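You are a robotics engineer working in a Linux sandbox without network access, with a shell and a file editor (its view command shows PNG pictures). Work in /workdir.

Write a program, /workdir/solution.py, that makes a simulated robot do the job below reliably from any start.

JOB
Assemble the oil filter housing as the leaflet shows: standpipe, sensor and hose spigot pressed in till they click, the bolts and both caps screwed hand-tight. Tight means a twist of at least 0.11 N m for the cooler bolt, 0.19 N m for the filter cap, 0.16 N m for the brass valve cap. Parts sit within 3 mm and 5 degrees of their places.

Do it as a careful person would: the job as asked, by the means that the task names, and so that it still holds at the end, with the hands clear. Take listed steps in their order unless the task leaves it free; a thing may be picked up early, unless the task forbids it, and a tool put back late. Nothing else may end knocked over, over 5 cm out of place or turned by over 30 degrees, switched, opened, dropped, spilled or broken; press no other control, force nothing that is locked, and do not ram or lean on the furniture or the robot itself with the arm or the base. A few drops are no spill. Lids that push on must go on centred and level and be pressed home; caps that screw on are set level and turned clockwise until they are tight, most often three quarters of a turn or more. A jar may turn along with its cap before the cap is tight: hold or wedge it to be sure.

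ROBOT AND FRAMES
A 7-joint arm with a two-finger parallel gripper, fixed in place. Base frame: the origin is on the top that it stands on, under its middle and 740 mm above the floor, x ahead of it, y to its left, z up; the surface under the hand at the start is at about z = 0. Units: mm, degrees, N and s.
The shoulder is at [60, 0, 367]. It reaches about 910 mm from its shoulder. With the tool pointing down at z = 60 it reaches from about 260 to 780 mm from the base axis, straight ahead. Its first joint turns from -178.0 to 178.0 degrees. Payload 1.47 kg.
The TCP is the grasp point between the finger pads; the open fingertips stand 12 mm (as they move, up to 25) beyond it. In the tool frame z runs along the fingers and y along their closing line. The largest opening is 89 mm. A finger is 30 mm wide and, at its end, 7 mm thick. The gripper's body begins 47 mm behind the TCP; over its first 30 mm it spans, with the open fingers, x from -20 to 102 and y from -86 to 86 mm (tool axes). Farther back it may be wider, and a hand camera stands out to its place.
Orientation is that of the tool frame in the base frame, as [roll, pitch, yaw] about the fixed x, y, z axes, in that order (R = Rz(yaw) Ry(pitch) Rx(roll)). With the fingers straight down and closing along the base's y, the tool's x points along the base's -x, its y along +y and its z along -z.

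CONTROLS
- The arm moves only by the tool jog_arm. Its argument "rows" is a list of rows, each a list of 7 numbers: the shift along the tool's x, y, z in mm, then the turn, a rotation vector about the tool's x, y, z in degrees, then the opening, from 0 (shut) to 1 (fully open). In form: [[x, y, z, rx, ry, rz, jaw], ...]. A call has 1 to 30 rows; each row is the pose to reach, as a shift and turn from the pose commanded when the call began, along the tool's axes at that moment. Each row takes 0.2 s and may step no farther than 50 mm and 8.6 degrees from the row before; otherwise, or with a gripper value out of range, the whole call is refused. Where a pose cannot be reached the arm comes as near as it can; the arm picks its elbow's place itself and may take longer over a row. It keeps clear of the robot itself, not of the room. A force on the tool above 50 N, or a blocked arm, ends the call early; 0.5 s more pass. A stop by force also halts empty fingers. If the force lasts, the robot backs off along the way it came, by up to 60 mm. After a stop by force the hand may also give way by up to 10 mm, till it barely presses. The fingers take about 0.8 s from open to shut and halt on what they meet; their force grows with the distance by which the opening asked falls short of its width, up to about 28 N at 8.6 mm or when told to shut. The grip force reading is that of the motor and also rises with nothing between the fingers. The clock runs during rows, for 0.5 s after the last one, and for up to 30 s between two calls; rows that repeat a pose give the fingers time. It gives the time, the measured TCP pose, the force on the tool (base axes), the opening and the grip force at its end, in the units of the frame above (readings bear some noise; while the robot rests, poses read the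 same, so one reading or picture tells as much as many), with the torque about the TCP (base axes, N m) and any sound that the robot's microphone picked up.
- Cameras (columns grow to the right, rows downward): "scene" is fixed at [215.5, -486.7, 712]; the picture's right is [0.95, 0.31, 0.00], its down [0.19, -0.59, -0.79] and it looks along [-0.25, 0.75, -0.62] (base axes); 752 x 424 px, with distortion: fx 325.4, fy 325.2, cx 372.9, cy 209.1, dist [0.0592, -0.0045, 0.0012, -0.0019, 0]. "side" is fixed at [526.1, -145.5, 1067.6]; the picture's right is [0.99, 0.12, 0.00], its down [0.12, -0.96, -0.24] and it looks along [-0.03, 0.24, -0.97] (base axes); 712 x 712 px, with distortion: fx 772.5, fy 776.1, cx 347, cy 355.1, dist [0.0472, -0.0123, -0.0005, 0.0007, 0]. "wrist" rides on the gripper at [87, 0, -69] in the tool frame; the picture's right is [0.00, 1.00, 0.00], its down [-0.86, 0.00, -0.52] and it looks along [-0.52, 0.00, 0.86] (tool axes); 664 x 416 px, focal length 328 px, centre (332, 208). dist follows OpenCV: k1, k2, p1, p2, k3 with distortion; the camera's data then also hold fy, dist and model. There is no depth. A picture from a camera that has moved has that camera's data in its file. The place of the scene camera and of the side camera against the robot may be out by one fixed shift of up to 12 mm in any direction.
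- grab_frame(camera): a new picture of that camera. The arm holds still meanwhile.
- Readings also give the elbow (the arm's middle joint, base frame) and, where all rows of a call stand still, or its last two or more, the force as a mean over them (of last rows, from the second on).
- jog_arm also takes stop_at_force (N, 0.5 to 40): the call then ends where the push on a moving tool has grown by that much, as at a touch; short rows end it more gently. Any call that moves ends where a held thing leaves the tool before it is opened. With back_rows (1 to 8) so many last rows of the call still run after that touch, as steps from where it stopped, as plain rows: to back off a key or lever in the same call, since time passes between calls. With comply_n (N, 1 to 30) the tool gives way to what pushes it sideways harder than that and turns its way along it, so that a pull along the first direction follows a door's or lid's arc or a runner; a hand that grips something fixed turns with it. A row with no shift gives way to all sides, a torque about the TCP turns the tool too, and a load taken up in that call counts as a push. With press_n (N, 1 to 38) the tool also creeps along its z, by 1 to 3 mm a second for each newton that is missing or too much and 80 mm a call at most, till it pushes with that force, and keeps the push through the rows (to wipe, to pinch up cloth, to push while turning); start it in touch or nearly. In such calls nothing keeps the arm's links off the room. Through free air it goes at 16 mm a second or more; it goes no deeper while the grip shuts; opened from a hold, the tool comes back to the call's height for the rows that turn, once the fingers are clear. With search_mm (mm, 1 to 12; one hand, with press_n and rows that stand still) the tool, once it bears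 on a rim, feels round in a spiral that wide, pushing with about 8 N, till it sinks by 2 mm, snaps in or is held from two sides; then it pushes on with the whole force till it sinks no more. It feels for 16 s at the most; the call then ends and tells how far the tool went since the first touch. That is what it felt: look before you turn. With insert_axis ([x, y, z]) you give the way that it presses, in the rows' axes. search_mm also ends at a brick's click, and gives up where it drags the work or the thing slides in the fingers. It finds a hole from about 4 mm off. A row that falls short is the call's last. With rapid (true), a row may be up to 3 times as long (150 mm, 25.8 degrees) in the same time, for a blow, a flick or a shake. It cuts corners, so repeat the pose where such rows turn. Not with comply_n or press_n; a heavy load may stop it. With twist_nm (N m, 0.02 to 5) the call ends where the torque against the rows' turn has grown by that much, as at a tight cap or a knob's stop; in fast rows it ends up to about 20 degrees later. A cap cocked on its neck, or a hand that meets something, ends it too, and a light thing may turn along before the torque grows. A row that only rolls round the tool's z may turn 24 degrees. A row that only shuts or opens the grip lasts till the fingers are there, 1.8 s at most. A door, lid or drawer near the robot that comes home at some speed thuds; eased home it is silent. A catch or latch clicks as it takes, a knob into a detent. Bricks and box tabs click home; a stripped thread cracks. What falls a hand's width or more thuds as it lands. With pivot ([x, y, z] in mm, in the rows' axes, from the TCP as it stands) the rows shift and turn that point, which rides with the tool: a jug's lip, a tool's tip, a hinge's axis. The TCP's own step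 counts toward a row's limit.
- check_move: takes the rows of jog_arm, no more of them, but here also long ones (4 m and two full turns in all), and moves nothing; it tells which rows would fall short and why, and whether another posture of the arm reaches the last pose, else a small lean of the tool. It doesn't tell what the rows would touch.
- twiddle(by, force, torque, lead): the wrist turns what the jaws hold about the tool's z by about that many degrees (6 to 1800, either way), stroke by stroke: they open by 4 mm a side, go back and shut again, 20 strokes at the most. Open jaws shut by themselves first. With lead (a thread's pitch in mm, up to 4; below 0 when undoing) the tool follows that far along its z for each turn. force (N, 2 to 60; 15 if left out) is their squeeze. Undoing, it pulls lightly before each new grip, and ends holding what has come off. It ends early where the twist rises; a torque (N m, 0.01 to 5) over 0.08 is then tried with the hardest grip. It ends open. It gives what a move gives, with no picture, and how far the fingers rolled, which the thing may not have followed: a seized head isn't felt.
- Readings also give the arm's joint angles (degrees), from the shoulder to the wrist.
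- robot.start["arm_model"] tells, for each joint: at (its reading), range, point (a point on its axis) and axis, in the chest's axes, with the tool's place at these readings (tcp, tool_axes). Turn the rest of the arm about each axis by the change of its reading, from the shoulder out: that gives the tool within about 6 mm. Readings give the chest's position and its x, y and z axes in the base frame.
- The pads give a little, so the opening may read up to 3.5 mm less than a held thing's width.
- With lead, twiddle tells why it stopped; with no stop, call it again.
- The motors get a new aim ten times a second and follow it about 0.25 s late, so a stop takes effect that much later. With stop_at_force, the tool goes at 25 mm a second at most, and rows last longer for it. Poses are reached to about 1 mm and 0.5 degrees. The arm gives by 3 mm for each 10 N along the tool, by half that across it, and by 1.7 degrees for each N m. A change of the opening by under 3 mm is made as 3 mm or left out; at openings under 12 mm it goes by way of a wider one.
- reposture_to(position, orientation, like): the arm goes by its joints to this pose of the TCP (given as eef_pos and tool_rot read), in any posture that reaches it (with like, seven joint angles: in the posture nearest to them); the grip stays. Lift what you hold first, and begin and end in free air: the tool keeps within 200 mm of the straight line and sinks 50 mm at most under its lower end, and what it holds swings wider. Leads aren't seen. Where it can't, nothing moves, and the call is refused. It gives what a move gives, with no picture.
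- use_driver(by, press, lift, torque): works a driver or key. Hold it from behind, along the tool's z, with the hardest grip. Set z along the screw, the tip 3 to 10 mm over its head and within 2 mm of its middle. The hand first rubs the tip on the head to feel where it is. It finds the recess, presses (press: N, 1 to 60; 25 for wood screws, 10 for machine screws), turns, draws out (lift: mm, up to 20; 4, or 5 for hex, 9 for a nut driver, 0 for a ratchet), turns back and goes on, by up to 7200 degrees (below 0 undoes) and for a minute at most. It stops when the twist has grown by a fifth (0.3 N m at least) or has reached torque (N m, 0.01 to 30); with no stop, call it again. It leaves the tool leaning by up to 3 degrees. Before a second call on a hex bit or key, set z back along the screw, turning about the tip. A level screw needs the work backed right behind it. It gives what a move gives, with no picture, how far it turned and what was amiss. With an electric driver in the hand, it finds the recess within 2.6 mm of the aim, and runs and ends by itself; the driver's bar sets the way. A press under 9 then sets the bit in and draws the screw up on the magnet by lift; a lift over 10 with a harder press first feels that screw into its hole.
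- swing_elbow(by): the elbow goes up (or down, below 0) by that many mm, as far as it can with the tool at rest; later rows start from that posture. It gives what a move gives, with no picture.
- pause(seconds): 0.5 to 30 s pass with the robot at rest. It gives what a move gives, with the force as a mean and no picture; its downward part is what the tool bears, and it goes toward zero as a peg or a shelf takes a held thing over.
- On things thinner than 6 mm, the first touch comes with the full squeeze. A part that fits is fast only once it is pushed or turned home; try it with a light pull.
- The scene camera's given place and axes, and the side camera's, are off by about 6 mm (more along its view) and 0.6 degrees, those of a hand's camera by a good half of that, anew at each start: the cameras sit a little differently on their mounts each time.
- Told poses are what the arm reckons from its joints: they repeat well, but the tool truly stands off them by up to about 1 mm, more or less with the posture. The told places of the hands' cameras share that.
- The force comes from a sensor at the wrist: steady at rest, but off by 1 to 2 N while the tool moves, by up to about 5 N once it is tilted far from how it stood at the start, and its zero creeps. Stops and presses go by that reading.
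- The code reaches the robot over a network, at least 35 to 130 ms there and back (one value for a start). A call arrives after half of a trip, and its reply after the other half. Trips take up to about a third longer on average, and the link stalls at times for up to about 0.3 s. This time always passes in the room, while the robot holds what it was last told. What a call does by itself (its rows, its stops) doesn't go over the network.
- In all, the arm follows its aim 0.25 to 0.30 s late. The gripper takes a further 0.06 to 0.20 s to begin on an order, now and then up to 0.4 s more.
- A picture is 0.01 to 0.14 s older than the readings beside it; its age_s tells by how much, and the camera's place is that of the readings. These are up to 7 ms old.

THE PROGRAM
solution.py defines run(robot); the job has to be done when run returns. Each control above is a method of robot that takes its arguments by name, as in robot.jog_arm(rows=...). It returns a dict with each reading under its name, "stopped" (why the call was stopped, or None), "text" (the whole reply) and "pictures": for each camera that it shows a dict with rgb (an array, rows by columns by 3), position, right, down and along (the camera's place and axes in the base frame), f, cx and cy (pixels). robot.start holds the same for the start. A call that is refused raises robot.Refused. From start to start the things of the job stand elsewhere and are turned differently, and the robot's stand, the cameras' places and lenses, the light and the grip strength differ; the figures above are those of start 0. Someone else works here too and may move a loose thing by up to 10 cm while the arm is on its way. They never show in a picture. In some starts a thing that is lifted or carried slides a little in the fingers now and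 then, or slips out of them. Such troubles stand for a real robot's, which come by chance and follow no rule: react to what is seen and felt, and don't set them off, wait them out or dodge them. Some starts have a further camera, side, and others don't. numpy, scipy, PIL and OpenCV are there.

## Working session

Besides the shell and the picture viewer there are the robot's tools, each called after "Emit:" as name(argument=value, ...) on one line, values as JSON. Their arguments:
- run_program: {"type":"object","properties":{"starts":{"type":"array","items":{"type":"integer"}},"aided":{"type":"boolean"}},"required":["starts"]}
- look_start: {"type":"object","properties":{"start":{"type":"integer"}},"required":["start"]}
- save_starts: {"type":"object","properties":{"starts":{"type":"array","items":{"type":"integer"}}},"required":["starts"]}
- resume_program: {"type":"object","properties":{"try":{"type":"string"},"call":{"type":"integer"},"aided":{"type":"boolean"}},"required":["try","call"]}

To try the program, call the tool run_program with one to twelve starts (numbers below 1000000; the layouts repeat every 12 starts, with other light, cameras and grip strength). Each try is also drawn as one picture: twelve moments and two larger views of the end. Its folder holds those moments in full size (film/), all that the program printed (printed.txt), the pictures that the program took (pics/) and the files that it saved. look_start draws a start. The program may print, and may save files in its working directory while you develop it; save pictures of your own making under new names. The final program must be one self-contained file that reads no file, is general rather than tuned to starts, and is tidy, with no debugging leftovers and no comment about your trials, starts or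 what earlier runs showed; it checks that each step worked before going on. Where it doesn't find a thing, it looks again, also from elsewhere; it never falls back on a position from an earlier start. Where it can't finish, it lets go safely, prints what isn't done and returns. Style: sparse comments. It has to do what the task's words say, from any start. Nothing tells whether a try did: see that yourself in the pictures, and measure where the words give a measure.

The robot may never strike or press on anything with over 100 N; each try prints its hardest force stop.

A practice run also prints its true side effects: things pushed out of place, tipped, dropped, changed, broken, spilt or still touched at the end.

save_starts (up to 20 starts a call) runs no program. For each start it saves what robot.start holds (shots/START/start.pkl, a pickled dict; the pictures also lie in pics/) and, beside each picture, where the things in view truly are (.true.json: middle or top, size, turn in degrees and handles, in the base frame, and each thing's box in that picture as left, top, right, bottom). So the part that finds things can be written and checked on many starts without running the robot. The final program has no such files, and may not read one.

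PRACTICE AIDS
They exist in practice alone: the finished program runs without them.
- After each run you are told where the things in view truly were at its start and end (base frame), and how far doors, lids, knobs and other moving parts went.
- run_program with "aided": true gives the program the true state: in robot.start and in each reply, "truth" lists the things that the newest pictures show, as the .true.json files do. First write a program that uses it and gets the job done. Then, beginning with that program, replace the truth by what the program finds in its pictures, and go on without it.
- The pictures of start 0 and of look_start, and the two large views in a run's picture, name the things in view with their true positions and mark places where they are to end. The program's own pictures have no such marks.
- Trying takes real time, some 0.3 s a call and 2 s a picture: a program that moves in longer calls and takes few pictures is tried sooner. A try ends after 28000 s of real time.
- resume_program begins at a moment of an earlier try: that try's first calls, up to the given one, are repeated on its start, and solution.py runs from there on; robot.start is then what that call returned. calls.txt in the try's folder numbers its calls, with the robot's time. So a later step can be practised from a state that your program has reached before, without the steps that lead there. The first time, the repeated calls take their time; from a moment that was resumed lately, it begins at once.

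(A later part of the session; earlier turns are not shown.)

```bash
cd /workdir && cat src/f_arm.py src/g_find.py
```

```text
# ---------------------------------------------------------------- driving the arm

class Arm:
    """The robot, with its last readings and the pose it was last told."""

    def __init__(self, robot, world):
        self.robot, self.world = robot, world
        self.rng = np.random.default_rng(1)
        self.mount = np.zeros(6)
        self.load = None
        self.clicked = False
        self.read(robot.start)
        self.aim = (self.p, self.R)
        self.opening = self.gap

    def read(self, reply):
        self.reply = reply
        self.p = np.array(reply["eef_pos"], float)
        self.R = Rotation.from_euler("xyz", reply["tool_rot"], degrees=True).as_matrix()
        self.q = np.array(reply["joint angles"], float)
        self.gap = float(reply["finger_gap"])
        self.force = np.array(reply["contact_force"], float)
        return reply

    def call(self, name, **arguments):
        try:
            reply = self.read(getattr(self.robot, name)(**arguments))
        except self.robot.Refused as refusal:
            raise Failed(f"{name} was refused: {refusal}")
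        trace(self, name, arguments)  #DBG
        self.clicked |= any("heard" in line and "snap" in line for line in reply["text"].splitlines())
        if self.load is not None and ("left the tool" in (reply["stopped"] or "") or self.gap < self.opening + 0.4):
            self.aim = (self.p, self.R)
            raise Dropped(f"the {self.load.kind} slipped out of the fingers")
        return reply

    def jog(self, poses, **options):
        """Run one row for each pose. Returns why the arm stopped early, or None."""
        p0, R0 = self.aim
        jaw = float(np.clip(self.opening / OPEN, 0, 1))
        rows = [[*map(float, R0.T @ (p - p0)), *map(float, turn_of(R0.T @ R)), jaw] for p, R in poses]
        stopped = self.call("jog_arm", rows=rows, **options)["stopped"]
        lost = stopped or "press_n" in options or norm(self.p - poses[-1][0]) > 14
        self.aim = (self.p, self.R) if lost else poses[-1]
        return stopped

    def slide(self, p, R=None, step=25.0, rest=0, **options):
        """Move the tool along a straight line."""
        p0, R0 = self.aim
        spin = np.zeros(3) if R is None else turn_of(R @ R0.T)
        count = int(np.clip(np.ceil(max(norm(p - p0) / step, norm(spin) / 6)), 1, 30 - rest))
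        poses = [(p0 + (p - p0) * s, turn(spin * s) @ R0) for s in np.arange(1, count + 1) / count]
        return self.jog(poses + poses[-1:] * rest, **options)

    def lower(self, p, step, force=5.0):
        """Move along a line until something is touched. Tells whether it was."""
        while norm(p - self.aim[0]) > step * 28:
            if self.slide(self.aim[0] + unit(p - self.aim[0]) * step * 25, step=step, stop_at_force=force):
                return True
        return bool(self.slide(p, step=step, rest=1, stop_at_force=force))

    def relax(self):
        """Stop pushing: aim at where the tool is."""
        if norm(self.p - self.aim[0]) > 1.5:
            self.slide(self.p, step=5, rest=1)

    def back_out(self, move):
        """Leave the way that a move came in."""
        start = move.points[-1]
        offset = (self.aim[0] - start) * (1, 1, 0) if norm((self.aim[0] - start)[:2]) < 8 else 0
        for point, step in zip(move.points[-2::-1], (6, 15, 25)):
            if point[2] > self.aim[0][2] + 1:
                self.slide(point + offset, step=step)

    def set_gap(self, gap):
        self.opening = float(np.clip(gap, 0, OPEN))
        self.jog([self.aim] * 3)

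    def hand(self):
        return hand_balls(self.gap, self.load)

    def hop(self, q):
        p, R = (a[0] for a in tool_pose(q))
        orientation = Rotation.from_matrix(R @ turn((0.003, 0.004, 0))).as_euler("xyz", degrees=True)
        stopped = self.call("reposture_to", position=p.tolist(), orientation=orientation.tolist(), like=q.tolist())["stopped"]
        self.aim = (self.p, self.R) if stopped else (p, R)
        if stopped:
            raise Failed(f"the arm was stopped on its way: {stopped}")

    def go(self, goal):
        """Go to a posture by short joint moves round whatever is known to be in the way."""
        for attempt in range(4):
            router = Router(self.world.solids(), self.hand(), self.rng)
            router.MARGIN = (16.0, 24.0, 10.0, 16.0)[attempt]
            path = router.route(self.q, goal)
            if path is None:
                if attempt >= 2:
                    break
                continue
            try:
                for q in self.stages(path, 1.0 if attempt == 0 else 0.5):
                    self.hop(q)
                    if apart(self.q, q) > 45:
                        break
                else:
                    return
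            except Failed as trouble:
                print("  route:", trouble)  #DBG
                if isinstance(trouble, Dropped) or "refused" not in str(trouble):
                    raise
        raise Failed("there is no free way for the arm")

    @staticmethod
    def stages(path, scale):
        """Cut a path into hops so short that the arm goes them as planned."""
        for a, b in zip(path, path[1:]):
            for count in range(1, 20):
                q = a + np.linspace(0, 1, 2 * count + 1)[:, None] * (b - a)
                p = tool_pose(q)[0]
                bow = norm(p[1::2] - (p[:-1:2] + p[2::2]) / 2).max()
                if np.abs((b - a) * (1, 1, 1, 1, 0.8, 1, 0.5)).max() / count < 50 * scale and bow < 35 * scale:
                    break
            yield from q[2::2]

    def view(self, camera="wrist"):
        reply = self.robot.grab_frame(camera=camera)
        view = self.make_view(reply["pictures"][camera], camera)
        keep_view(self, view, reply["pictures"][camera], camera)  #DBG
        return view

    def make_view(self, picture, camera):
        if camera != "wrist":
            return View(picture)
        view = View(picture, self.mount)
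        R = view.told_axes @ CAMERA_AXES.T
        view.tool = (self.p, self.R)
        for x, y, z, r in finger_balls(self.gap):
            centre = view.told + R @ ((x, y, z) - CAMERA_AT)
            depth = (centre - view.eye) @ view.axes[:, 2]
            if depth > 25:
                size = (r + 2.2) * view.focal[0] / depth * norm(centre - view.eye) / depth
                cv2.circle(view.free, tuple(int(c) for c in view.project(centre).round()), int(size), 0, -1)
        return view

    def look(self, target, distance, slants=(0, 15, 30), prefer=None, avoid=(), upper=25.0):
        """Take a picture of a point from about that distance, as nearly from the first slant as may be.

        prefer rates the camera's axes; avoid holds views whose line of sight is not to be repeated.
        """
        solids = self.world.solids()
        poses, costs = [], []
        for slant, scale in itertools.product(slants, (1.0, 1.25, 1.6)):
            for bearing in range(0, 360, 30) if slant else (0,):
                sight = -heading(bearing, 90 - slant)
                eye = target - sight * distance * scale
                if hidden(target[None], eye, solids + [COLUMN], upper)[0]:
                    continue
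                again = sum(3 * max(0.0, 1 - angle(sight, target - v.eye) / 30) for v in avoid)
                for roll in range(0, 360, 30):
                    axes = frame(sight, heading(roll)) @ turn(-EX * 6)
                    R = axes @ CAMERA_AXES.T
                    poses.append((eye - R @ CAMERA_AT, R))
                    costs.append(abs(slant - slants[0]) / 14 + (scale - 1) * 4 + again + (prefer(axes) if prefer else 0))
        if not poses:
            raise Failed("there is no line of sight")
        p, R = (np.array(a) for a in zip(*poses))
        q, cost = postures(p, R, 8.0)
        cost = cost + travel(self.q, q) / 90
        pick = cost.argmin(1)
        q, cost = q[np.arange(len(p)), pick], cost.min(1) + costs
        order = np.argsort(cost)[:np.isfinite(cost).sum()]
        tries = 0
        for i in range(0, len(order), 30):
            some = order[i:i + 30]
            for j in some[arm_clearance(q[some], solids + [BLANKET], self.hand()) > 12]:
                try:
                    self.go(q[j])
                    return self.view()
                except Failed:
                    tries += 1
                    if tries > 3:
                        raise
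        raise Failed("there is no place to look from")


# ---------------------------------------------------------------- looking for things

NEEDED = {"cooler": 1, "filter cap": 1, "filter": 1, "standpipe": 1, "brass cap": 1, "sensor": 1, "orange seal": 2,
          "green seal": 2, "spring": 1, "spigot": 1, "piston": 1, "bolt": 4}


class Scout:
    """Keeps the world's picture of the bench up to date."""

    def __init__(self, arm, world):
        self.arm, self.world = arm, world
        self.look = arm.look
        self.hints, self.ghosts = [], []

    def find_station(self):
        """Find the rack, the housing and the leaflet, and calibrate the hand camera."""
        arm, world = self.arm, self.world
        views = []
        for rack in self.rack_guesses():
            world.rack, world.housing = rack, Place(rack.at([-160, 85, 0]), rack.yaw)
            try:
                views = [self.look(world.housing.at([60, 0, 30]), 420, upper=120)]
            except Failed:
                continue
            score, housing = spot_housing(views[0], world.housing)
            if score > 0.7:
                break
        else:
            raise Failed("the housing was not found")
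        quality, pos, R = register(views[0], housing_outline(), housing, 8, (0, -2, 2), [])
        world.housing = housing = Place(pos[:2], yaw_of(R[:, 0]))
        views.append(self.look(housing.at([-60, 115, 10]), 430, (30, 15, 45), upper=120,
                               prefer=lambda axes: 2 * (1 - abs(axes[:, 0] @ housing.R[:, 0]))))
        world.leaflet = find_leaflet(views, housing, world.housing_solids() + STAND)
        close = []
        for slants in ((0, 15, 30), (35, 25, 15), (35, 25, 15), (35, 25, 15), (10, 25, 0)):
            close.append(self.look(housing.at([-15, -20, DECK]), 225, slants, avoid=close,
                                   prefer=lambda axes: sum(2 * max(0, axes[:, 0] @ v.axes[:, 0]) ** 2 for v in close)))
        arm.mount, world.housing = calibrate(close, housing, world.housing_solids()[-1:])
        views += close + [self.look(world.rack.at([81, 78, RACK_TOP]), 270)]
        for view in views:
            view.remount(arm.mount)
        quality, world.rack = fit_rack(views, world.rack, world.housing_solids() + STAND, 40)
        say("station", world.housing.origin, world.housing.yaw, "rack", round(quality, 2))  #DBG
        return views

    def rack_guesses(self):
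        """Where the rack may be: first by the fixed cameras, then by a look round with the hand."""
        pictures = self.arm.robot.start["pictures"]
        for camera in sorted(pictures):
            score, place = spot_rack(self.arm.make_view(pictures[camera], camera))
            if score > 0.7:
                yield place
        for bearing in (0, 45, 90, -45, -90):
            self.world.rack = self.world.housing = None
            try:
                views = [self.look(heading(bearing) * 520, 620, (15, 30), upper=120), self.arm.view("scene")]
            except Failed:
                continue
            for view in views:
                score, place = spot_rack(view)
                if score > 0.6:
                    yield place

    def missing(self, kinds):
        return [k for k in kinds if sum(p.kind == k for p in self.world.parts) < NEEDED[k]]

    def around(self, part):
        return [s for s in self.world.solids([part]) if s.distance(part.middle) < 250]

    def weigh(self, part, views, solids=None, least=0.5):
        """Fit a part to the nearest of the pictures that should show it."""
        solids = self.around(part) if solids is None else solids
        views = sorted(views, key=lambda v: norm(v.eye - part.middle))
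        views = [v for v in views if norm(v.eye - part.middle) < 480 and v.shows(v.project(part.middle), -20)
                 and rating(v, part, solids)[1] > least][:5]
        if not views:
            return part.moved(part.pos, part.R)
        stereo = max(angle(a.eye - part.middle, b.eye - part.middle) for a in views for b in views) > 20
        found = refine(views, part, solids, 2.5 if stereo else 0.7, 9 if part.lying and stereo else 0.1)
        rested = self.rested(found)
        if rested is not None:
            found = refine(views, rested, solids, 0.05, 0.1, (2, 1.5, 1.2))
        found.views = views
        return found

    def rested(self, part):
        """A lying part put down exactly on the level floor that it nearly rests on, or None."""
        floors = {self.world.floor(part.pos + part.axis * s) for s in np.linspace(0, part.length, 4)}
        rise = 90 - angle(part.axis, UP)
        if not part.lying or len(floors) > 1 or (part.kind != "bolt" and abs(rise - LYING[part.kind]) > 5):
            return None
        R = frame(heading(yaw_of(part.axis), rise if part.kind == "bolt" else LYING[part.kind]), UP)
        rested = resting(part.kind, part.middle, part.length / 2, R, floors.pop())
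        return rested if abs(rested.middle[2] - part.middle[2]) < 2.5 else None

    def plausible(self, part):
        """Whether a part could lie there: in nothing else, on something, and not ruled out before."""
        balls = part.balls()
        room = clearance(balls[:, :3] @ part.R.T + part.pos, balls[:, 3], self.world.solids([part], cup=False))
        return (-7.0 if part.kind in ("piston", "spring") else -3.5) < room.min() < 4.5 and self.trusted(part)

    def trusted(self, part):
        return sum(g.kind == part.kind and norm(g.middle - part.middle) < 10 for g in self.ghosts) < 2

    def examine(self, part, count=2, views=()):
        """Add pictures of a part from near, from across its axis if it lies."""
        across, views = np.cross(UP, part.axis), list(views)
        for _ in range(count):
            try:
                views.append(self.look(part.middle, 205 + part.radius, (25, 10, 38), avoid=views, upper=part.radius + 3,
                                       prefer=lambda axes: 2.5 * (across @ across * 0.42 - abs(axes[:, 2] @ across))))
            except Failed:
                break
        return views

    def match(self, part, views):
        """The best fit to these pictures near a part's pose."""
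        solids, guesses = self.around(part), [part]
        for view in views:
            guesses.append(search(view, part, 6, solids))
        if part.kind == "bolt" and part.lying:
            for rise, flip in ((15, 0), (-15, 0), (0, 180)):
                R = frame(heading(yaw_of(part.axis) + flip, rise), UP)
                guesses.append(search(views[0], part.moved(part.middle - R[:, 2] * part.length / 2, R), 6, solids))
        return max((self.weigh(guess, views, solids) for guess in guesses), key=lambda p: p.score)

    def inspect(self, part):
        """Look at a known part again. Tells whether it is still there, and brings its pose up to date."""
        views = self.examine(part, 1 + part.lying)
        if not views:
            return True
        found = self.match(part, views)
        if found.score < 0.75:
            views = self.examine(part, 1, views)
            found = self.match(part, views)
        say("inspected", part.kind, round(found.score, 2), found.middle - part.middle, "rise", round(90 - angle(found.axis, UP)), off_truth(self.arm, found))  #DBG
        if found.score < (0.53 if norm(found.middle - part.middle) < 2.5 else 0.62):
            return False
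        part.pos, part.R, part.score, part.views = found.pos, found.R, found.score, found.views
        return True

    def confirm(self, part, view):
        """The part as a picture taken just before the grip shows it, or None if it is not there."""
        solids = self.around(part)
        if rating(view, part, solids)[1] < 0.45:
            say("confirm: not in view")  #DBG
            return part
        guesses = [part, search(view, part, 5, solids)]
        found = max((refine([view], guess, solids, 0.05) for guess in guesses), key=lambda p: p.score)
        say("confirm", part.kind, round(found.score, 2), found.middle - part.middle, round(angle(found.axis, part.axis), 1))  #DBG
        if found.score < 0.5 or (part.lying and norm(found.middle - part.middle) > 3):
            return None
        if part.lying or part.kind == "cooler":
            found = refine([view] + part.views[:2], part if part.lying else found, solids, 0.05, 0.1, (2.5, 1.5, 1.2))
        return found

    def review(self, where):
        """Make sure of the loose parts round a point at which the hand has met something."""
        for part in [p for p in self.world.parts if not p.fitted and norm(p.middle - where) < 200]:
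            if not self.inspect(part):
                self.lose(part)

    def lose(self, part, where=None):
        """Forget where a part is, but for a place to begin looking."""
        self.world.parts = [p for p in self.world.parts if p is not part]
        self.hints.append((part.kind, part.middle if where is None else where))

    def doubt(self, part):
        """Forget a part that was not where it seemed to be; the second time, that place is ruled out."""
        self.ghosts.append(part)
        self.lose(part)

    def locate(self, kind):
        """The loose parts of a kind, at least one; whatever has been lost is looked for first."""
        for attempt in range(5):
            for part in self.world.loose(kind):
                if not part.inspected:
                    part.inspected = self.inspect(part)
                    if not part.inspected:
                        self.lose(part)
            while self.hints:
                lost, where = self.hints.pop()
                self.survey([lost], [], where * (1, 1, 0), 140, True)
            if not self.world.loose(kind):
                self.survey([kind], [], unusual=True)
            if self.world.loose(kind) and all(p.inspected for p in self.world.loose(kind)):
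                return self.world.loose(kind)
            if attempt and not self.world.loose(kind):
                break
        raise Failed(f"no {kind} was found")

    def take_stock(self, views):
        """Find all parts: first those that stand in the rack, then the rest."""
        for kind, seats in RACK_SEATS.items():
            for seat in seats:
                found = self.weigh(Part(kind, self.world.rack.at(seat), np.eye(3)), views)
                if found.score > 0.74 and norm(found.pos - self.world.rack.at(seat)) < 5:
                    self.accept(found)
        self.survey(list(NEEDED), views)

    def accept(self, part, inspected=False):
        say("found", part.kind, round(part.score, 2), len(part.views), part.middle, off_truth(self.arm, part))  #DBG
        part.inspected = inspected or (not part.lying and part.kind != "cooler")
        self.world.parts.append(part)

    def survey(self, kinds, views, centre=None, reach=640, unusual=False):
        """Look over the bench, or round a point, until all parts of these kinds are known."""
        world = self.world
        cells, worth = self.cells(centre, reach)
        patience = 10 if centre is None else 3
        centre = world.housing.origin if centre is None else centre
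        views, done, leads, doubtful = list(views), 0, [], []
        for _ in range(45):
            for view in views[done:]:
                worth *= np.where(self.covered(view, cells), 0.12, 1.0)
                for kind in self.missing(kinds) * unusual:
                    self.find_seated(kind, views)
                for kind in self.missing(kinds):
                    leads = self.sift(leads + candidates(view, kind, world, centre, reach, unusual), views, kind)
            done = len(views)
            if not self.missing(kinds):
                return
            leads = [p for p in leads if p.kind in self.missing(kinds) and self.plausible(p)
                     and all(p.kind != d.kind or norm(p.middle - d.middle) > 10 for d in doubtful)]
            best = max(leads, key=lambda p: p.score, default=None)
            density = np.exp(-(norm(cells[:, None] - cells) / 110) ** 2) @ worth * np.sqrt(worth)
            if best is not None and patience and best.score > (0.7 if density.max() > 0.8 else 0.56):
                leads.remove(best)
                close = self.examine(best)
                views += close
                found = self.match(best, close) if close else best
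                say("examined", found.kind, round(best.score, 2), round(found.score, 2), found.middle)  #DBG
                if found.score > 0.72 and self.plausible(found):
                    self.accept(found, True)
                else:
                    doubtful += [found, best.moved(best.pos, best.R)]
                    patience -= 1
            elif density.max() > 0.12:
                target = cells[density.argmax()]
                worth[norm(cells - target) < 40] *= 0.3
                try:
                    views.append(self.look(target, min(330, 200 + reach / 2), upper=3))
                except Failed:
                    worth[norm(cells - target) < 70] = 0
            else:
                break
        for part in sorted(doubtful, key=lambda p: -p.score):
            if part.score > (0.58 if reach > 300 else 0.66) and self.missing([part.kind]) and self.plausible(part):
                self.accept(part, True)

    def find_seated(self, kind, views):
        """Look whether a part stands in one of the seats that should be empty."""
        for seat in self.world.open_seats(kind):
            part = seat.part
            if not any(map(seat.holds, self.world.loose(kind))) and any(norm(v.eye - part.middle) < 330 and rating(v, part, self.around(part))[1] > 0.3 for v in views):
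                found = self.weigh(part, views, least=0.3)
                say("seat", kind, round(found.score, 2), found.pos - part.pos)  #DBG
                if found.score > 0.7 and norm(found.pos - part.pos) < 3 and self.trusted(found):
                    self.accept(found, True)

    def sift(self, leads, views, kind):
        """Weigh the new leads of a kind against all pictures, and take the sure ones as found."""
        keep = [p for p in leads if p.kind != kind]
        for part in sorted((p for p in leads if p.kind == kind), key=lambda p: -p.score):
            if part.score < 0.5 or any(p.kind == kind and norm(p.middle - part.middle) < 4 and p.axis @ part.axis > 0.9 for p in keep):
                continue
            if not part.views:
                part = self.weigh(part, views)
            if part.score < 0.5 or not self.plausible(part):
                continue
            if part.score > (0.8 if len(part.views) > 1 else 0.88) and self.missing([kind]):
                self.accept(part)
            else:
                keep.append(part)
        return keep

    def cells(self, centre, reach):
        """Points where a part could lie, and how much each is worth a look."""
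        world = self.world
        if centre is None:
            local = level_grid((-570, -360), (541, 361), 30, 0).reshape(-1, 3)
            cells, spread = world.housing.at(local), norm(local / (470, 290, 1))
        else:
            cells = level_grid(centre - reach, centre + reach + 1, 25, 0).reshape(-1, 3)
            spread = norm((cells - centre)[:, :2]) / reach * 1.25
        cells[:, 2] = [world.floor(c) + 10 for c in cells]
        keep = (clearance(cells, 0.0, world.solids()) > 4) & (spread < 1.35) & (norm(cells - SHOULDER) < 1050)
        if world.leaflet is not None:
            x, y, _ = world.leaflet.local(cells).T
            keep &= (y < 0) | (np.abs(x) > LEAFLET[0] / 2)
        return cells[keep], np.exp(-spread[keep] ** 4)

    def covered(self, view, cells):
        around = cells[:, None] + ring(4) * 14
        seen = view.shows(view.project(around), 12).all(1) & (norm(cells - view.eye) < 430)
        if seen.any():
            solids = self.world.solids()
            inside = clearance(around[seen], 0.0, solids) < 2
            seen[seen] = (~hidden(around[seen], view.eye, solids) | inside).all(1)
        return seen
```

```bash
cd /workdir && cat src/h_plan.py src/y_debug.py t_seq.py
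```

```text
# ---------------------------------------------------------------- choosing grips

# The stretch of each part's axis that may be gripped, and its width there.
GRIPPED = {
    "orange seal": (0, 14, 21), "green seal": (0, 14, 17), "cooler": (14, 47, 57), "bolt": (20, 30, 14),
    "sensor": (24, 42, 17.6), "spigot": (17, 48, 18), "standpipe": (15, 75, 20.2), "piston": (0, 20, 14),
    "spring": (0, 19, 13), "brass cap": (11, 44, 26), "filter": (0, 72, 47), "filter cap": (15, 63, 58.5),
}
PAD = (15.5, 40.0)


class Grip:
    """A way to hold a part: its pose in the tool's frame, and how wide the fingers stand."""

    def __init__(self, held, width, cost=0.0):
        self.held, self.width, self.cost = held, width, cost

    def tool_poses(self, part, spins):
        R = part.R @ about(UP, np.asarray(spins, float)) @ self.held.R.T
        return part.pos - R @ self.held.pos, R

    def reach_down(self):
        """The lowest height along the part's axis to which the fingertips reach."""
        corners = np.array([(x, 0, tip_of(self.width)) for x in (-PAD[0], PAD[0])])
        return float(((corners - self.held.pos) @ self.held.axis).min())


def grips(part, floor, lowest, leans, lengthwise=False, most=7):
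    """Grips across a part's axis whose fingertips stay above the floor and above that height on the part."""
    low, high, width = GRIPPED[part.kind]
    width = 2 * COOLER_BLOCK[0] if lengthwise else width
    tip, out = tip_of(width), []
    heights, step = np.linspace(low, high, int(high - low) + 1), 0.5 if part.kind == "bolt" else 1.5 if high - low < 35 else 3
    wider = [] if part.kind == "cooler" else [
        (s, b) for (s0, r0), (s1, r1) in zip(PROFILES[part.kind], PROFILES[part.kind][1:]) if min(r0, r1) > width / 2 + 1
        for s in np.linspace(s0, s1, 4) for b in np.linspace(-1, 1, 9) * np.sqrt(min(r0, r1) ** 2 - width ** 2 / 4)]
    wider = np.array(wider or [(1e3, 0)])
    for lean in leans:
        R = turn(EY * (180 - lean))
        along, across = R[[0, 2], 2], R[[0, 2], 0]
        s, b = (a.ravel() for a in np.meshgrid(np.arange(low - 14, high + 16, step),
                                               np.arange(-30, 30.1, 1 if width < 30 else 3)))
        foot = (0, tip) - s[:, None] * along - b[:, None] * across

        def inside(points, margin):
            x, z = np.moveaxis(foot[:, None] + points[:, :1] * along + points[:, 1:] * across, -1, 0)
            return (np.abs(x) < PAD[0] + margin) & (z < tip + margin) & (z > tip - PAD[1] - margin)

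        touch = inside(np.column_stack([heights, 0 * heights]), -1.5)
        length = touch.sum(1)
        centre = touch @ heights / np.maximum(length, 1)
        edge = np.array([PAD[0], -PAD[0]])
        corner_s, corner_b = s[:, None] + edge * along[0], b[:, None] + edge * across[0]
        side = np.sign(across[1] + 1e-9) * np.sqrt(max(0.0, 1 - part.axis[2] ** 2))
        over = (part.pos[2] + corner_s * part.axis[2] - corner_b * side).min(1) - floor
        x, z = (foot + centre[:, None] * along).T
        cost = (2.5 * np.maximum(0, 1 - length / min(18, high - low)) + 4 * np.maximum(0, 1 - (tip - z) / min(12, width / 2))
                + np.abs(x) / 40 + np.abs(centre - part.length / 2) / 60 + np.maximum(0, 2.2 - over) * 0.4
                + np.maximum(0, lowest[1] - corner_s.min(1)) * 0.12)
        good = (length >= 7) & (over > 1.0) & (corner_s.min(1) > lowest[0]) & ~inside(wider, 1.3).any(1)
        taken = []
        for i in np.flatnonzero(good)[np.argsort(cost[good])]:
            if all(norm(foot[i] - foot[j]) > max(3.5, (high - low) / 7) for j in taken):
                grip = Grip(Part(part.kind, (foot[i, 0], 0, foot[i, 1]), R @ turn(UP * 90 * lengthwise)), width, cost[i] + lengthwise)
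                if min((s.distance(BODY_BALLS[:, :3]) - BODY_BALLS[:, 3]).min() for s in grip.held.solids()) > 3:
                    out.append(grip)
                taken.append(i)
                if len(taken) == most:
                    break
    return out


def pinches(part, rng, count, daring):
    """Random tool poses at which the pads close on a round part's sides or ends: p, R, width and cost."""
    profile = np.array(PROFILES[part.kind])
    heights = np.arange(0.5, part.length, 1.0)
    radii = np.interp(heights, *profile.T)
    ends = (rng.random(count) < 0.3) & part.lying & (part.length < OPEN - 4)
    skew, tilt, roll, x, y = rng.uniform(-1, 1, (5, count)) * np.array([(22, 48, 28, 16, 5)]).T * daring
    yaw = yaw_of(part.axis) + 90 * ends + 180 * rng.integers(2, size=count) if part.lying else rng.uniform(0, 360, count)
    R = about(UP, yaw + skew) @ turn(EY * 180) @ about(EY, tilt) @ about(EX, roll)
    station = np.where(ends, part.length / 2, rng.uniform(0, part.length, count))
    depth = 2 + rng.random(count) ** 2 * part.radius
    origin = part.pos + part.axis * station[:, None] - (R @ np.column_stack([x, y, -depth])[..., None])[..., 0]
    line = (part.pos + part.axis * heights[:, None] - origin[:, None]) @ R
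    outside = np.hypot(np.maximum(np.abs(line[..., 0]) - PAD[0], 0), np.maximum(line[..., 2], 0))
    covered = (np.abs(line[..., 0]) < PAD[0] - 1) & (line[..., 2] < -1.9)
    radius = (radii * covered).max(1)
    touch = covered & (radii > radius[:, None] - 1.3)
    bulge = np.sqrt(np.maximum(0, radii ** 2 - np.maximum(outside - 1, 0) ** 2)) * (outside < 12)
    sides = touch.any(1) & (bulge.max(1) < radius + 1.3)
    good = np.where(ends, covered[:, 0] & covered[:, -1], sides)
    width = np.where(ends, np.ceil(part.length + part.radius * np.abs(np.radians(skew)) + 0.5), 2 * np.round(radius))
    reach = np.where(ends, 0, np.abs(touch @ heights / np.maximum(touch.sum(1), 1) - part.length / 2))
    cost = (np.abs(tilt) / 50 + np.abs(roll) / 15 + np.abs(skew) / 10 + np.abs(y) / 6 + 5 / depth + reach / 30
            + np.where(ends, 0.6 + (x / 12) ** 2, 3 / np.maximum(touch.sum(1), 2)))
    good &= width < OPEN - 2
    tips = np.array([tip_of(w) for w in width[good]])
    return origin[good] - R[good, :, 2] * tips[:, None], R[good], width[good], cost[good]


def pose_costs(p, R, solids):
    """What it costs the arm to reach each pose; infinite where it cannot."""
    out = np.full(len(p), np.inf)
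    for i in range(0, len(p), 200):
        q, cost = postures(p[i:i + 200], R[i:i + 200], 12.0)
        rows, best = np.arange(len(q))[:, None], np.argsort(cost, 1)[:, :10:2]
        q, cost = q[rows, best], cost[rows, best]
        some = np.isfinite(cost)
        if some.any():
            room = arm_clearance(q[some], solids)
            cost[some] += np.where(room > 3, (30 - room) / 15, np.inf)
        out[i:i + 200] = cost.min(1)
    return out


def tightness(room, least):
    return np.where(room > least, 1.5 / (np.maximum(room, least) + 0.3), np.inf)


def opening_costs(p, R, width, solids, own=()):
    """How tight it is for the open hand at each pose, and the opening to come in with."""
    cost, openings = np.full(len(p), np.inf), np.zeros(len(p))
    for extra, penalty in ((16, 0.0), (8, 0.8)) + ((24, 0.2), (5, 1.5)) * bool(own):
        opening = min(OPEN, width + extra)
        tried = tightness(hand_clearance(p, R, hand_balls(opening), solids), 0.7) + penalty
        if own:
            balls = finger_balls(opening)
            points = balls[:, :3] @ np.swapaxes(R, 1, 2) + p[:, None]
            tried += tightness(np.min([s.distance(points) - balls[:, 3] for s in own], (0, 2)), 0.8)
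        openings, cost = np.where(tried < cost, opening, openings), np.minimum(tried, cost)
    return cost, openings


class Move:
    """A straight way in: the tool's orientation, its points from high to deep, and the posture at the first."""

    def __init__(self, grip, R, points, q, opening=None, cost=0.0):
        self.grip, self.R, self.points, self.q, self.opening, self.cost = grip, R, points, q, opening, cost


class Planner:
    def __init__(self, arm, world):
        self.arm, self.world = arm, world

    def way_in(self, p, R, gap, held, solids, rise=0.0, straight=8.0):
        """Points from over the clutter down to a pose, and the posture to begin in, or None.

        The last stretch is straight down. The way is free both with the held part and with that part left at its end.
        """
        hand, empty = hand_balls(gap, held), hand_balls(gap)
        lowest = p[2] + (hand[:, :3] @ R[2] - hand[:, 3]).min()
        height = max(HEADROOM + 8 - lowest, rise + 12, 45)
        inward = unit((SHOULDER - p) * (1, 1, 0))
        ways = [UP, unit(UP - R[:, 2]), UP + inward * 0.5, UP - inward * 0.5, unit(UP * 0.4 - R[:, 2])]
        left = [] if held is None else held.moved(p + R @ held.pos, R @ held.R).solids()
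        for way in ways:
            turning = p + UP * straight
            points = np.array([turning + way * (height - straight) / max(way[2], 0.55), turning, p])
            points = np.vstack([points[0], (points[0] + turning) / 2, points[1:]])
            dense = np.vstack([np.linspace(a, b, 8) for a, b in zip(points, points[1:])])
            room = hand_clearance(dense, R[None], empty, solids + left)
            laden = hand_clearance(dense[:16 if rise else None], R[None], hand, solids)
            if room.min() < min(room[-1] - 0.3, 2.5) or laden.min() < min(laden[-1] - 0.3, 2.0) or laden[0] < 5:
                continue
            found = line_posture(points, R, solids, self.arm.q)
            if found is not None:
                return points, found[0][0]
        return None

    def depth(self, grip, seat):
        """How far short of its seat a part has to be let go for the fingers to stay above the rim."""
        return max(0.0, seat.rim + 1.2 - seat.part.pos[2] - grip.reach_down())

    def placings(self, grip, seat, solids, spins):
        p, R = grip.tool_poses(seat.part, spins)
        p = p + UP * self.depth(grip, seat)
        room = np.minimum(*(hand_clearance(p, R, hand_balls(gap), solids) for gap in (grip.width, min(OPEN, grip.width + 8))))
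        return p, R, tightness(room, 0.6)

    def place(self, grip, seat, without=()):
        """The way to bring a part held in that grip to its seat, or None."""
        solids = self.world.solids(without)
        p, R, cost = self.placings(grip, seat, solids, np.arange(0, 360, 7.5 if seat.round else 180))
        some = np.isfinite(cost)
        cost[some] += pose_costs(p[some], R[some], solids)
        for i in np.argsort(cost)[:min(10, np.isfinite(cost).sum())]:
            rise = seat.mouth - seat.part.pos[2] - self.depth(grip, seat)
            lowest = (p[i] + R[i] @ grip.held.pos)[2]
            way = self.way_in(p[i], R[i], min(OPEN, grip.width + 8), grip.held, solids, max(rise, HEADROOM - lowest), rise + 8)
            if way is not None:
                return Move(grip, R[i], *way)
        return None

    def access(self, kind, seat):
        """What it costs to bring a part that lies in the open to a seat; infinite if that cannot be done."""
        part = resting(kind, np.zeros(3), 0, frame(heading(0, LYING[kind]), UP), 0)
        free, solids = seat.rim + 1.2 - seat.part.pos[2], self.world.solids()
        best = np.inf
        for grip in grips(part, 0, (free - seat.least, free), (76, 83, 90), most=2):
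            p, R, cost = self.placings(grip, seat, solids, np.arange(0, 360, 15))
            some = np.isfinite(cost)
            if some.any():
                best = min(best, grip.cost + (cost[some] + pose_costs(p[some], R[some], solids)).min())
        return best

    def overhead(self, part, tips, gap, turning=False):
        """The way straight down over a part till the fingertips are at that height, and how far the hand can roll there."""
        p = np.array([*part.pos[:2], tips + tip_of(gap)])
        solids = self.world.solids([other for other in self.world.parts if norm((other.pos - part.pos)[:2]) < 4])
        R = about(-UP, np.arange(0, 360, 10.0)) @ turn(EY * 180)
        room = hand_clearance(p, R, hand_balls(gap), solids)
        points = p + np.outer([max(60, part.pos[2] + part.length + 35 - tips), 30, 10, 0], UP)
        options = []
        for i in np.flatnonzero(room > 0.3):
            ahead = np.roll(room, -i) > 0.3
            arc = 360 if ahead.all() else min(90, 10 * (ahead.argmin() - 1))
            if turning and arc < 30:
                continue
            found = line_posture(points, R[i], solids, self.arm.q, lambda q: turning * ((q[:, 6] + 20) / 60) ** 2)
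            if found is not None:
                options.append((Move(None, R[i], points, found[0][0], gap, found[1] + 3 / room[i] + turning * 300 / max(arc, 1)), arc))
        if not options:
            raise Failed(f"the hand cannot get over the {part.kind}")
        return min(options, key=lambda o: o[0].cost)

    def pick(self, part, seat, plumb=False):
        """The way to take a part so that it can then be brought to its seat, or None."""
        solids, lying = self.world.solids([part]), part.lying
        if lying:
            part.R = frame(part.axis, UP)
        floor = self.world.floor(part.pos + part.axis * np.mean(GRIPPED[part.kind][:2]))
        free = seat.rim + 1.2 - seat.part.pos[2]
        leans = (48, 55, 62, 69, 76, 83, 90, 94, 98) if lying else (0,) if plumb else (0, 12, -12, 24, -24, 35, -35, 45, -45, 58)
        spins = (0, 12, -12, 180, 192, 168) if lying else np.arange(0, 360, 15 if seat.round else 180)
        choice = grips(part, floor, (free - seat.least, free), leans)
        if not seat.round:
            choice += grips(part, floor, (free - seat.least, free), leans, True)
        options, arm_costs = [], {}

        def arm_cost(key, p, R, cost):
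            known = arm_costs.setdefault(key, np.full(len(p), np.nan))
            some = np.isfinite(cost) & np.isnan(known)
            known[some] = pose_costs(p[some], R[some], solids)
            return np.where(np.isfinite(cost), cost + known, np.inf)

        for grip in choice:
            lean = round(np.degrees(np.arctan2(grip.held.axis[0], -grip.held.axis[2])))
            key = (lean, grip.width) if seat.round else grip
            p, R = grip.tool_poses(part, spins)
            cost, openings = opening_costs(p, R, grip.width, solids)
            cost = arm_cost(("pick", key), p, R, cost + np.abs(R[:, 2, 1]) * 4)
            if np.isfinite(cost).any():
                there = arm_cost(("place", key), *self.placings(grip, seat, solids, np.arange(0, 360, 15 if seat.round else 180)))
                cost += there.min() + grip.cost + (0 if lying else abs(lean) / 30)
                options += [(cost[i], grip, p[i], R[i], openings[i]) for i in np.argsort(cost)[:3] if np.isfinite(cost[i])]
        placeable = {}
        for cost, grip, p, R, opening in sorted(options, key=lambda o: o[0])[:40]:
            way = self.way_in(p, R, opening, grip.held, solids) if placeable.get(grip, True) else None
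            if way is not None and grip not in placeable:
                placeable[grip] = self.place(grip, seat, [part])
            if way is not None and placeable[grip]:
                return Move(grip, R, *way, opening, cost)
        return None

    def snatch(self, part):
        """The way to take a round part merely to move it, or None."""
        solids, options = self.world.solids([part]), []
        near = [s for s in solids if s.distance(part.middle) < 240]
        for batch in range(14):
            p, R, width, cost = pinches(part, self.arm.rng, 1500, min(1.0, 0.35 + 0.2 * batch))
            for size in np.unique(width):
                i = np.flatnonzero(width == size)
                i = i[hand_clearance(p[i], R[i], finger_balls(min(OPEN, size + 5)), near, 2.0) > 0.7]
                i = i[np.argsort(cost[i])[:150]]
                if len(i):
                    tight, openings = opening_costs(p[i], R[i], size, near, part.solids())
                    total = cost[i] + tight
                    free = np.isfinite(total)
                    total[free] += pose_costs(p[i][free], R[i][free], solids)
                    options += [(c, size, p[j], R[j], o) for c, j, o in zip(total, i, openings) if np.isfinite(c)]
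            if len(options) > 25 and min(o[0] for o in options) < 2.5 + batch / 2:
                break
        for cost, width, p, R, opening in sorted(options, key=lambda o: o[0])[:60]:
            grip = Grip(Part(part.kind, R.T @ (part.pos - p), R.T @ part.R), width)
            way = self.way_in(p, R, opening, grip.held, solids)
            if way is not None:
                return Move(grip, R, *way, opening, cost)
        return None

    def free_spots(self, part):
        """Clear places on the bench within easy reach, best first."""
        world = self.world
        spots = world.housing.at(level_grid((-330, -235), (401, 150), 24, 12).reshape(-1, 3))
        room = np.min([s.distance(spots) for s in world.solids([part])], 0) - part.length / 2
        cost = (((norm((spots - SHOULDER)[:, :2]) - 430) / 170) ** 2 + 70 / np.maximum(room, 1)
                + norm(spots - world.housing.origin) / 500)
        taken = []
        for i in np.argsort(cost)[:(room > 35).sum()]:
            if room[i] > 35 and all(norm(spots[i] - t) > 90 for t in taken):
                taken.append(spots[i])
        return [spot * (1, 1, 0) for spot in taken[:4]]

    def stands(self, part):
        """Places on the bench where a part that has fallen over can be stood up."""
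        return [Seat(part.kind, BASE, spot, (0, 0, 0, 0, 0)) for spot in self.free_spots(part)]

    def lay_down(self, part, move, seats):
        """The way to put a part down where it can be taken well for one of the seats, or None."""
        solids, best = self.world.solids([part]), (np.inf, None)
        balls = part.balls()
        sink = ((balls[:, :3] @ part.R[2]) - balls[:, 3]).min() + part.pos[2]
        for spot in self.free_spots(part):
            for yaw in range(0, 360, 40):
                T = turn(UP * yaw)
                laid = part.moved(spot + T @ (part.pos - part.middle * (1, 1, 0)) - UP * sink, T @ part.R)
                R = T @ move.R
                p = laid.pos - R @ move.grip.held.pos + UP
                hand = hand_balls(min(OPEN, move.grip.width + 16))
                p[2] += max(0.0, 1.2 - (p[2] + (hand[:, :3] @ R[2] - hand[:, 3]).min()))
                way = self.way_in(p, R, min(OPEN, move.grip.width + 16), move.grip.held, solids)
                if way is None:
                    continue
                laid = settled(laid)
                planner = Planner(self.arm, self.world.instead(part, laid))
                cost = min((m.cost for m in (planner.pick(laid, seat) for seat in seats) if m), default=99.0)
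                if cost < best[0]:
                    best = (cost, Move(move.grip, R, *way, None, cost))
            if best[0] < 7:
                break
        return best[1]

    def drag(self, part):
        """The way to press the shut fingertips on a part, and the shift that draws it into the open; or None."""
        solids, rng = self.world.solids([part]), self.arm.rng
        near = [s for s in solids if s.distance(part.middle) < 320]
        low, high, width = GRIPPED[part.kind]
        top = part.pos + part.axis * (low + high) / 2 + UP * width / 2 if part.lying else part.middle + UP * part.length / 2
        tilt = rng.uniform(-45, 45, 1200) * (np.arange(1200) % 2)
        R = about(UP, rng.uniform(0, 360, 1200)) @ turn(EY * 180) @ about(EY, tilt)
        x = np.where(tilt == 0, rng.uniform(-11, 11, 1200), -14.5 * np.sign(R[:, 2, 0]))
        p = top - (R @ np.column_stack([x, rng.uniform(-3, 3, 1200), 0 * x + tip_of(0)])[..., None])[..., 0]
        hand = hand_balls(0.0)
        cost = tightness(hand_clearance(p, R, hand, near), 0.7) + np.abs(tilt) / 30 + np.abs(x) / 25
        some = np.flatnonzero(np.isfinite(cost))
        cost[some] += pose_costs(p[some], R[some], solids)
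        some = np.argsort(cost)[:min(60, np.isfinite(cost).sum())]
        for shift in self.drags(part, near)[:8]:
            for i in some:
                line = np.linspace(p[i], p[i] + shift, 9)
                if hand_clearance(line, R[i][None], hand, near).min() > 0.7 and np.isfinite(pose_costs(line[-1:], R[i][None], solids)[0]):
                    way = self.way_in(p[i], R[i], 0.0, None, solids)
                    if way is not None:
                        return Move(None, R[i], *way, 0.0, cost[i]), shift
        return None

    def drags(self, part, solids):
        """Level shifts along which a part can slide, best first."""
        balls, options = part.balls(), []
        centres = balls[:, :3] @ part.R.T + part.pos + UP * 2
        walls = [s for s in solids if s.centre[2] + s.reach[2] > centres[:, 2].min()]
        here = clearance(centres, balls[:, 3], solids).min()
        for yaw, length in itertools.product(range(0, 360, 15), (30, 50, 75)):
            shift = heading(yaw_of(part.axis) + yaw) * length
            path = centres + np.linspace(0, 1, 12)[1:, None, None] * shift
            if clearance(path, balls[:, 3], solids).min() > min(here, 0) - 1:
                room = min([s.distance(path[-1]) - balls[:, 3] for s in walls], key=np.min, default=balls[:, 3] + 99).min()
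                far = max(0.0, norm((part.middle + shift - SHOULDER)[:2]) - 690)
                rolling = part.lying * abs(np.sin(np.radians(yaw)))
                options.append((25 / (min(room, 30) + 5) + far / 50 + 3 * rolling + length / 100, shift))
        return [shift for _, shift in sorted(options, key=lambda o: o[0])]
import pickle, time  #DBG
np.set_printoptions(precision=2, suppress=True, linewidth=170)  #DBG
KEPT = []; T0 = time.time()  #DBG
TRACE = open("trace.txt", "w")  #DBG
COUNT = [0]  #DBG
def trace(arm, name, arguments):  #DBG
    r = arm.reply; COUNT[0] += 1  #DBG
    a = {k: v for k, v in arguments.items() if k not in ("rows", "position", "orientation", "like")}  #DBG
    extra = [l for l in r["text"].split("\n") if not l.startswith(("t:", "eef_pos", "tool_rot", "contact_force", "moment", "finger_", "joint", "elbow", "chest", "stop", "truth"))]  #DBG
    dev = f"dev {np.abs(arm.q - arguments['like']).max():.0f}" if "like" in arguments else (np.array(arguments["rows"][-1]), len(arguments["rows"])) if "rows" in arguments else ""  #DBG
    if "like" in arguments and np.abs(arm.q - arguments["like"]).max() > 9: print("   DEVIATED", COUNT[0], "from", getattr(arm, "last_q", None), "like", np.array(arguments["like"]), "got", arm.q, file=TRACE)  #DBG
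    arm.last_q = arm.q  #DBG
    with open("state.pkl", "ab") as f: pickle.dump(dict(call=COUNT[0], mount=arm.mount, opening=arm.opening, load=arm.load and (arm.load.kind, arm.load.pos, arm.load.R), places=[w and (w.origin, w.yaw) for w in (arm.world.housing, arm.world.rack, arm.world.leaflet)], parts=[(w.kind, w.pos, w.R, w.fitted) for w in arm.world.parts]), f)  #DBG
    print(COUNT[0], r["t"], f"w{time.time() - T0:.0f}", name[:7], dev, a, "p", arm.p, "F", arm.force, "M", r["moment"], "gap", arm.gap, r["finger_force"], (r["stopped"] or "")[:110], " | ".join(extra), file=TRACE, flush=True)  #DBG
def keep_view(arm, view, picture, camera):  #DBG
    COUNT[0] += 1  #DBG
    view.number = len(KEPT); KEPT.append(COUNT[0])  #DBG
    print(COUNT[0], "picture", view.number, camera, file=TRACE, flush=True)  #DBG
    with open("views.pkl", "ab") as f:  #DBG
        pickle.dump(dict(call=COUNT[0], camera=camera, picture={**picture, "rgb": cv2.imencode(".png", picture["rgb"])[1]}, p=arm.p, R=arm.R, gap=arm.gap, q=arm.q, mount=arm.mount, load=arm.load and (arm.load.kind, arm.load.pos, arm.load.R), places=[w and (w.origin, w.yaw) for w in (arm.world.housing, arm.world.rack, arm.world.leaflet)], parts=[(w.kind, w.pos, w.R, w.fitted) for w in arm.world.parts], truth=arm.reply.get("truth")), f)  #DBG
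def say(*words):  #DBG
    print("##", f"[{COUNT[0]}]", *words, file=TRACE, flush=True)  #DBG
def restore(job, run, call):  #DBG
    import glob  #DBG
    folder = glob.glob(f"/workdir/runs/{run}*")[0]; d = None  #DBG
    for name in ("views.pkl", "state.pkl"):  #DBG
        try:  #DBG
            with open(f"{folder}/{name}", "rb") as f:  #DBG
                while True:  #DBG
                    e = pickle.load(f)  #DBG
                    if e["call"] <= call + 1 and (d is None or e["call"] >= d["call"]): d = e  #DBG
        except (EOFError, FileNotFoundError): pass  #DBG
    w, arm = job.world, job.arm; COUNT[0] = call  #DBG
    w.housing, w.rack, w.leaflet = [p and Place(*p) for p in d["places"]]; arm.mount = d["mount"]  #DBG
    for k, p, R, fitted in d["parts"]: w.parts.append(Part(k, p, R)); w.parts[-1].fitted = fitted  #DBG
    arm.load = d["load"] and Part(*d["load"]); arm.opening = d.get("opening", arm.gap)  #DBG
NAMES={'cooler bolt':'bolt','white standpipe':'standpipe','oil pressure sensor':'sensor','filter cap':'filter cap','oil filter':'filter','new oil cooler':'cooler','large orange seal':'orange seal','small green seal':'green seal','valve piston':'piston','valve spring':'spring','brass valve cap':'brass cap','hose spigot':'spigot'}  #DBG
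def off_truth(arm, part):  #DBG
    T = [t for t in arm.reply.get("truth") or [] if NAMES.get(t["name"]) == part.kind]  #DBG
    if not T: return ""  #DBG
    t = min(T, key=lambda t: norm(part.middle - t["centre"]))  #DBG
    return f"<truth {(t['centre'] - part.middle).round(1).tolist()} tilt {t.get('tilt')}>"  #DBG
def resume(job):  #DBG
    import os  #DBG
    if os.path.exists("/workdir/resume.txt") and job.arm.reply["t"] > 5:  #DBG
        run, call = open("/workdir/resume.txt").read().split(); restore(job, run, int(call))  #DBG
def check_hold(job, seat):  #DBG
    arm, held = job.arm, job.arm.load; view = arm.view()  #DBG
    def pose_of(x):  #DBG
        R = arm.R @ turn(EY * x[3]) @ held.R  #DBG
        return arm.p + arm.R @ (held.middle + x[:3]) - R[:, 2] * held.length / 2, R  #DBG
    x = fit_outline([view], outline_of(held.kind), pose_of, (1.5, 0.4, 1.5, 4), (4, 2.5, 1.5, 1.2))  #DBG
    arm.jog([arm.aim])  #DBG
    say("in hand", x.round(1), np.round(rating(view, held.moved(*pose_of(x * 0)), []), 2), np.round(rating(view, held.moved(*pose_of(x)), []), 2), off_truth(arm, held.moved(*pose_of(x * 0))))  #DBG
exec(open('/workdir/t_plan.py').read().split("if __name__")[0])
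def one(L):
    w=mkworld(W[L]); job=Job.__new__(Job); job.world=w; job.arm=FakeArm; pl=job.planner=Planner(FakeArm,w); out=[]; T=time.process_time()
    class S:
        ghosts=[]
        def locate(k): return w.loose(k)
        def lose(p): w.parts.remove(p)
        doubt=lose
    job.scout=S
    globals()['say']=lambda *a:None
    def take(part,move,seated=False):
        w.parts.remove(part); job.taken=(part,move); out.append(f'{part.kind[:3]+part.kind[-2:]}:{move.cost:.0f}'); return move.grip
    def insert(grip,seat):
        assert pl.place(grip,seat); p=seat.part.moved(seat.part.pos,seat.part.R); w.parts.append(p); return p
    def fasten(p):
        k=p.kind
        try:
            if k in THREADS: m,arc=pl.overhead(p,p.pos[2]+THREADS[k][3],THREADS[k][2]+12,True); out[-1]+=f'(s{m.cost:.0f},j{m.q[6]:.0f},a{arc})'
            elif k in SEALS: m,_=pl.overhead(p,DECK+1.5,GRIPPED[k][2]+8); out[-1]+=f'(p{m.cost:.0f})'
            elif k in PRESSES: m,_=pl.overhead(p,HEIGHTS[k][1]+p.length-1,0.); out[-1]+=f'(p{m.cost:.0f})'
        except Failed: out[-1]+='(NO OVERHEAD)'
        p.fitted=True; p.pos[2]=HEIGHTS[k][1]
    def put_down(seats):
        m=pl.lay_down(*job.taken,seats); h=m.grip.held; p=h.moved(m.points[-1]+m.R@h.pos,m.R@h.R)
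        w.parts.append(resting(p.kind,p.middle,p.length/2,frame(heading(yaw_of(p.axis),LYING[p.kind]),UP),0)); out[-1]+='>'
    def drag(p,m,shift):
        q=resting(p.kind,p.middle+shift,p.length/2,p.R,w.floor(p.middle+shift)); p.pos=q.pos; out.append(f'DRAG {p.kind} {w.housing.R.T@shift} tilt {angle(m.R[:,2],-UP):.0f}')
    job.take,job.insert,job.fasten,job.put_down,job.drag=take,insert,fasten,put_down,drag
    for kind in ORDER:
        for i in range(14):
            if not w.open_seats(kind): break
            try: job.advance(kind)
            except Failed as e: out.append(f'FAIL {kind} {e}'); break
    return f'{L} ({time.process_time()-T:.0f}s) '+' '.join(out)
if __name__=='__main__':
    from multiprocessing import Pool
    for l in Pool(2).imap(one,[int(a) for a in sys.argv[1:]] or range(12)): print(l,flush=True)
```

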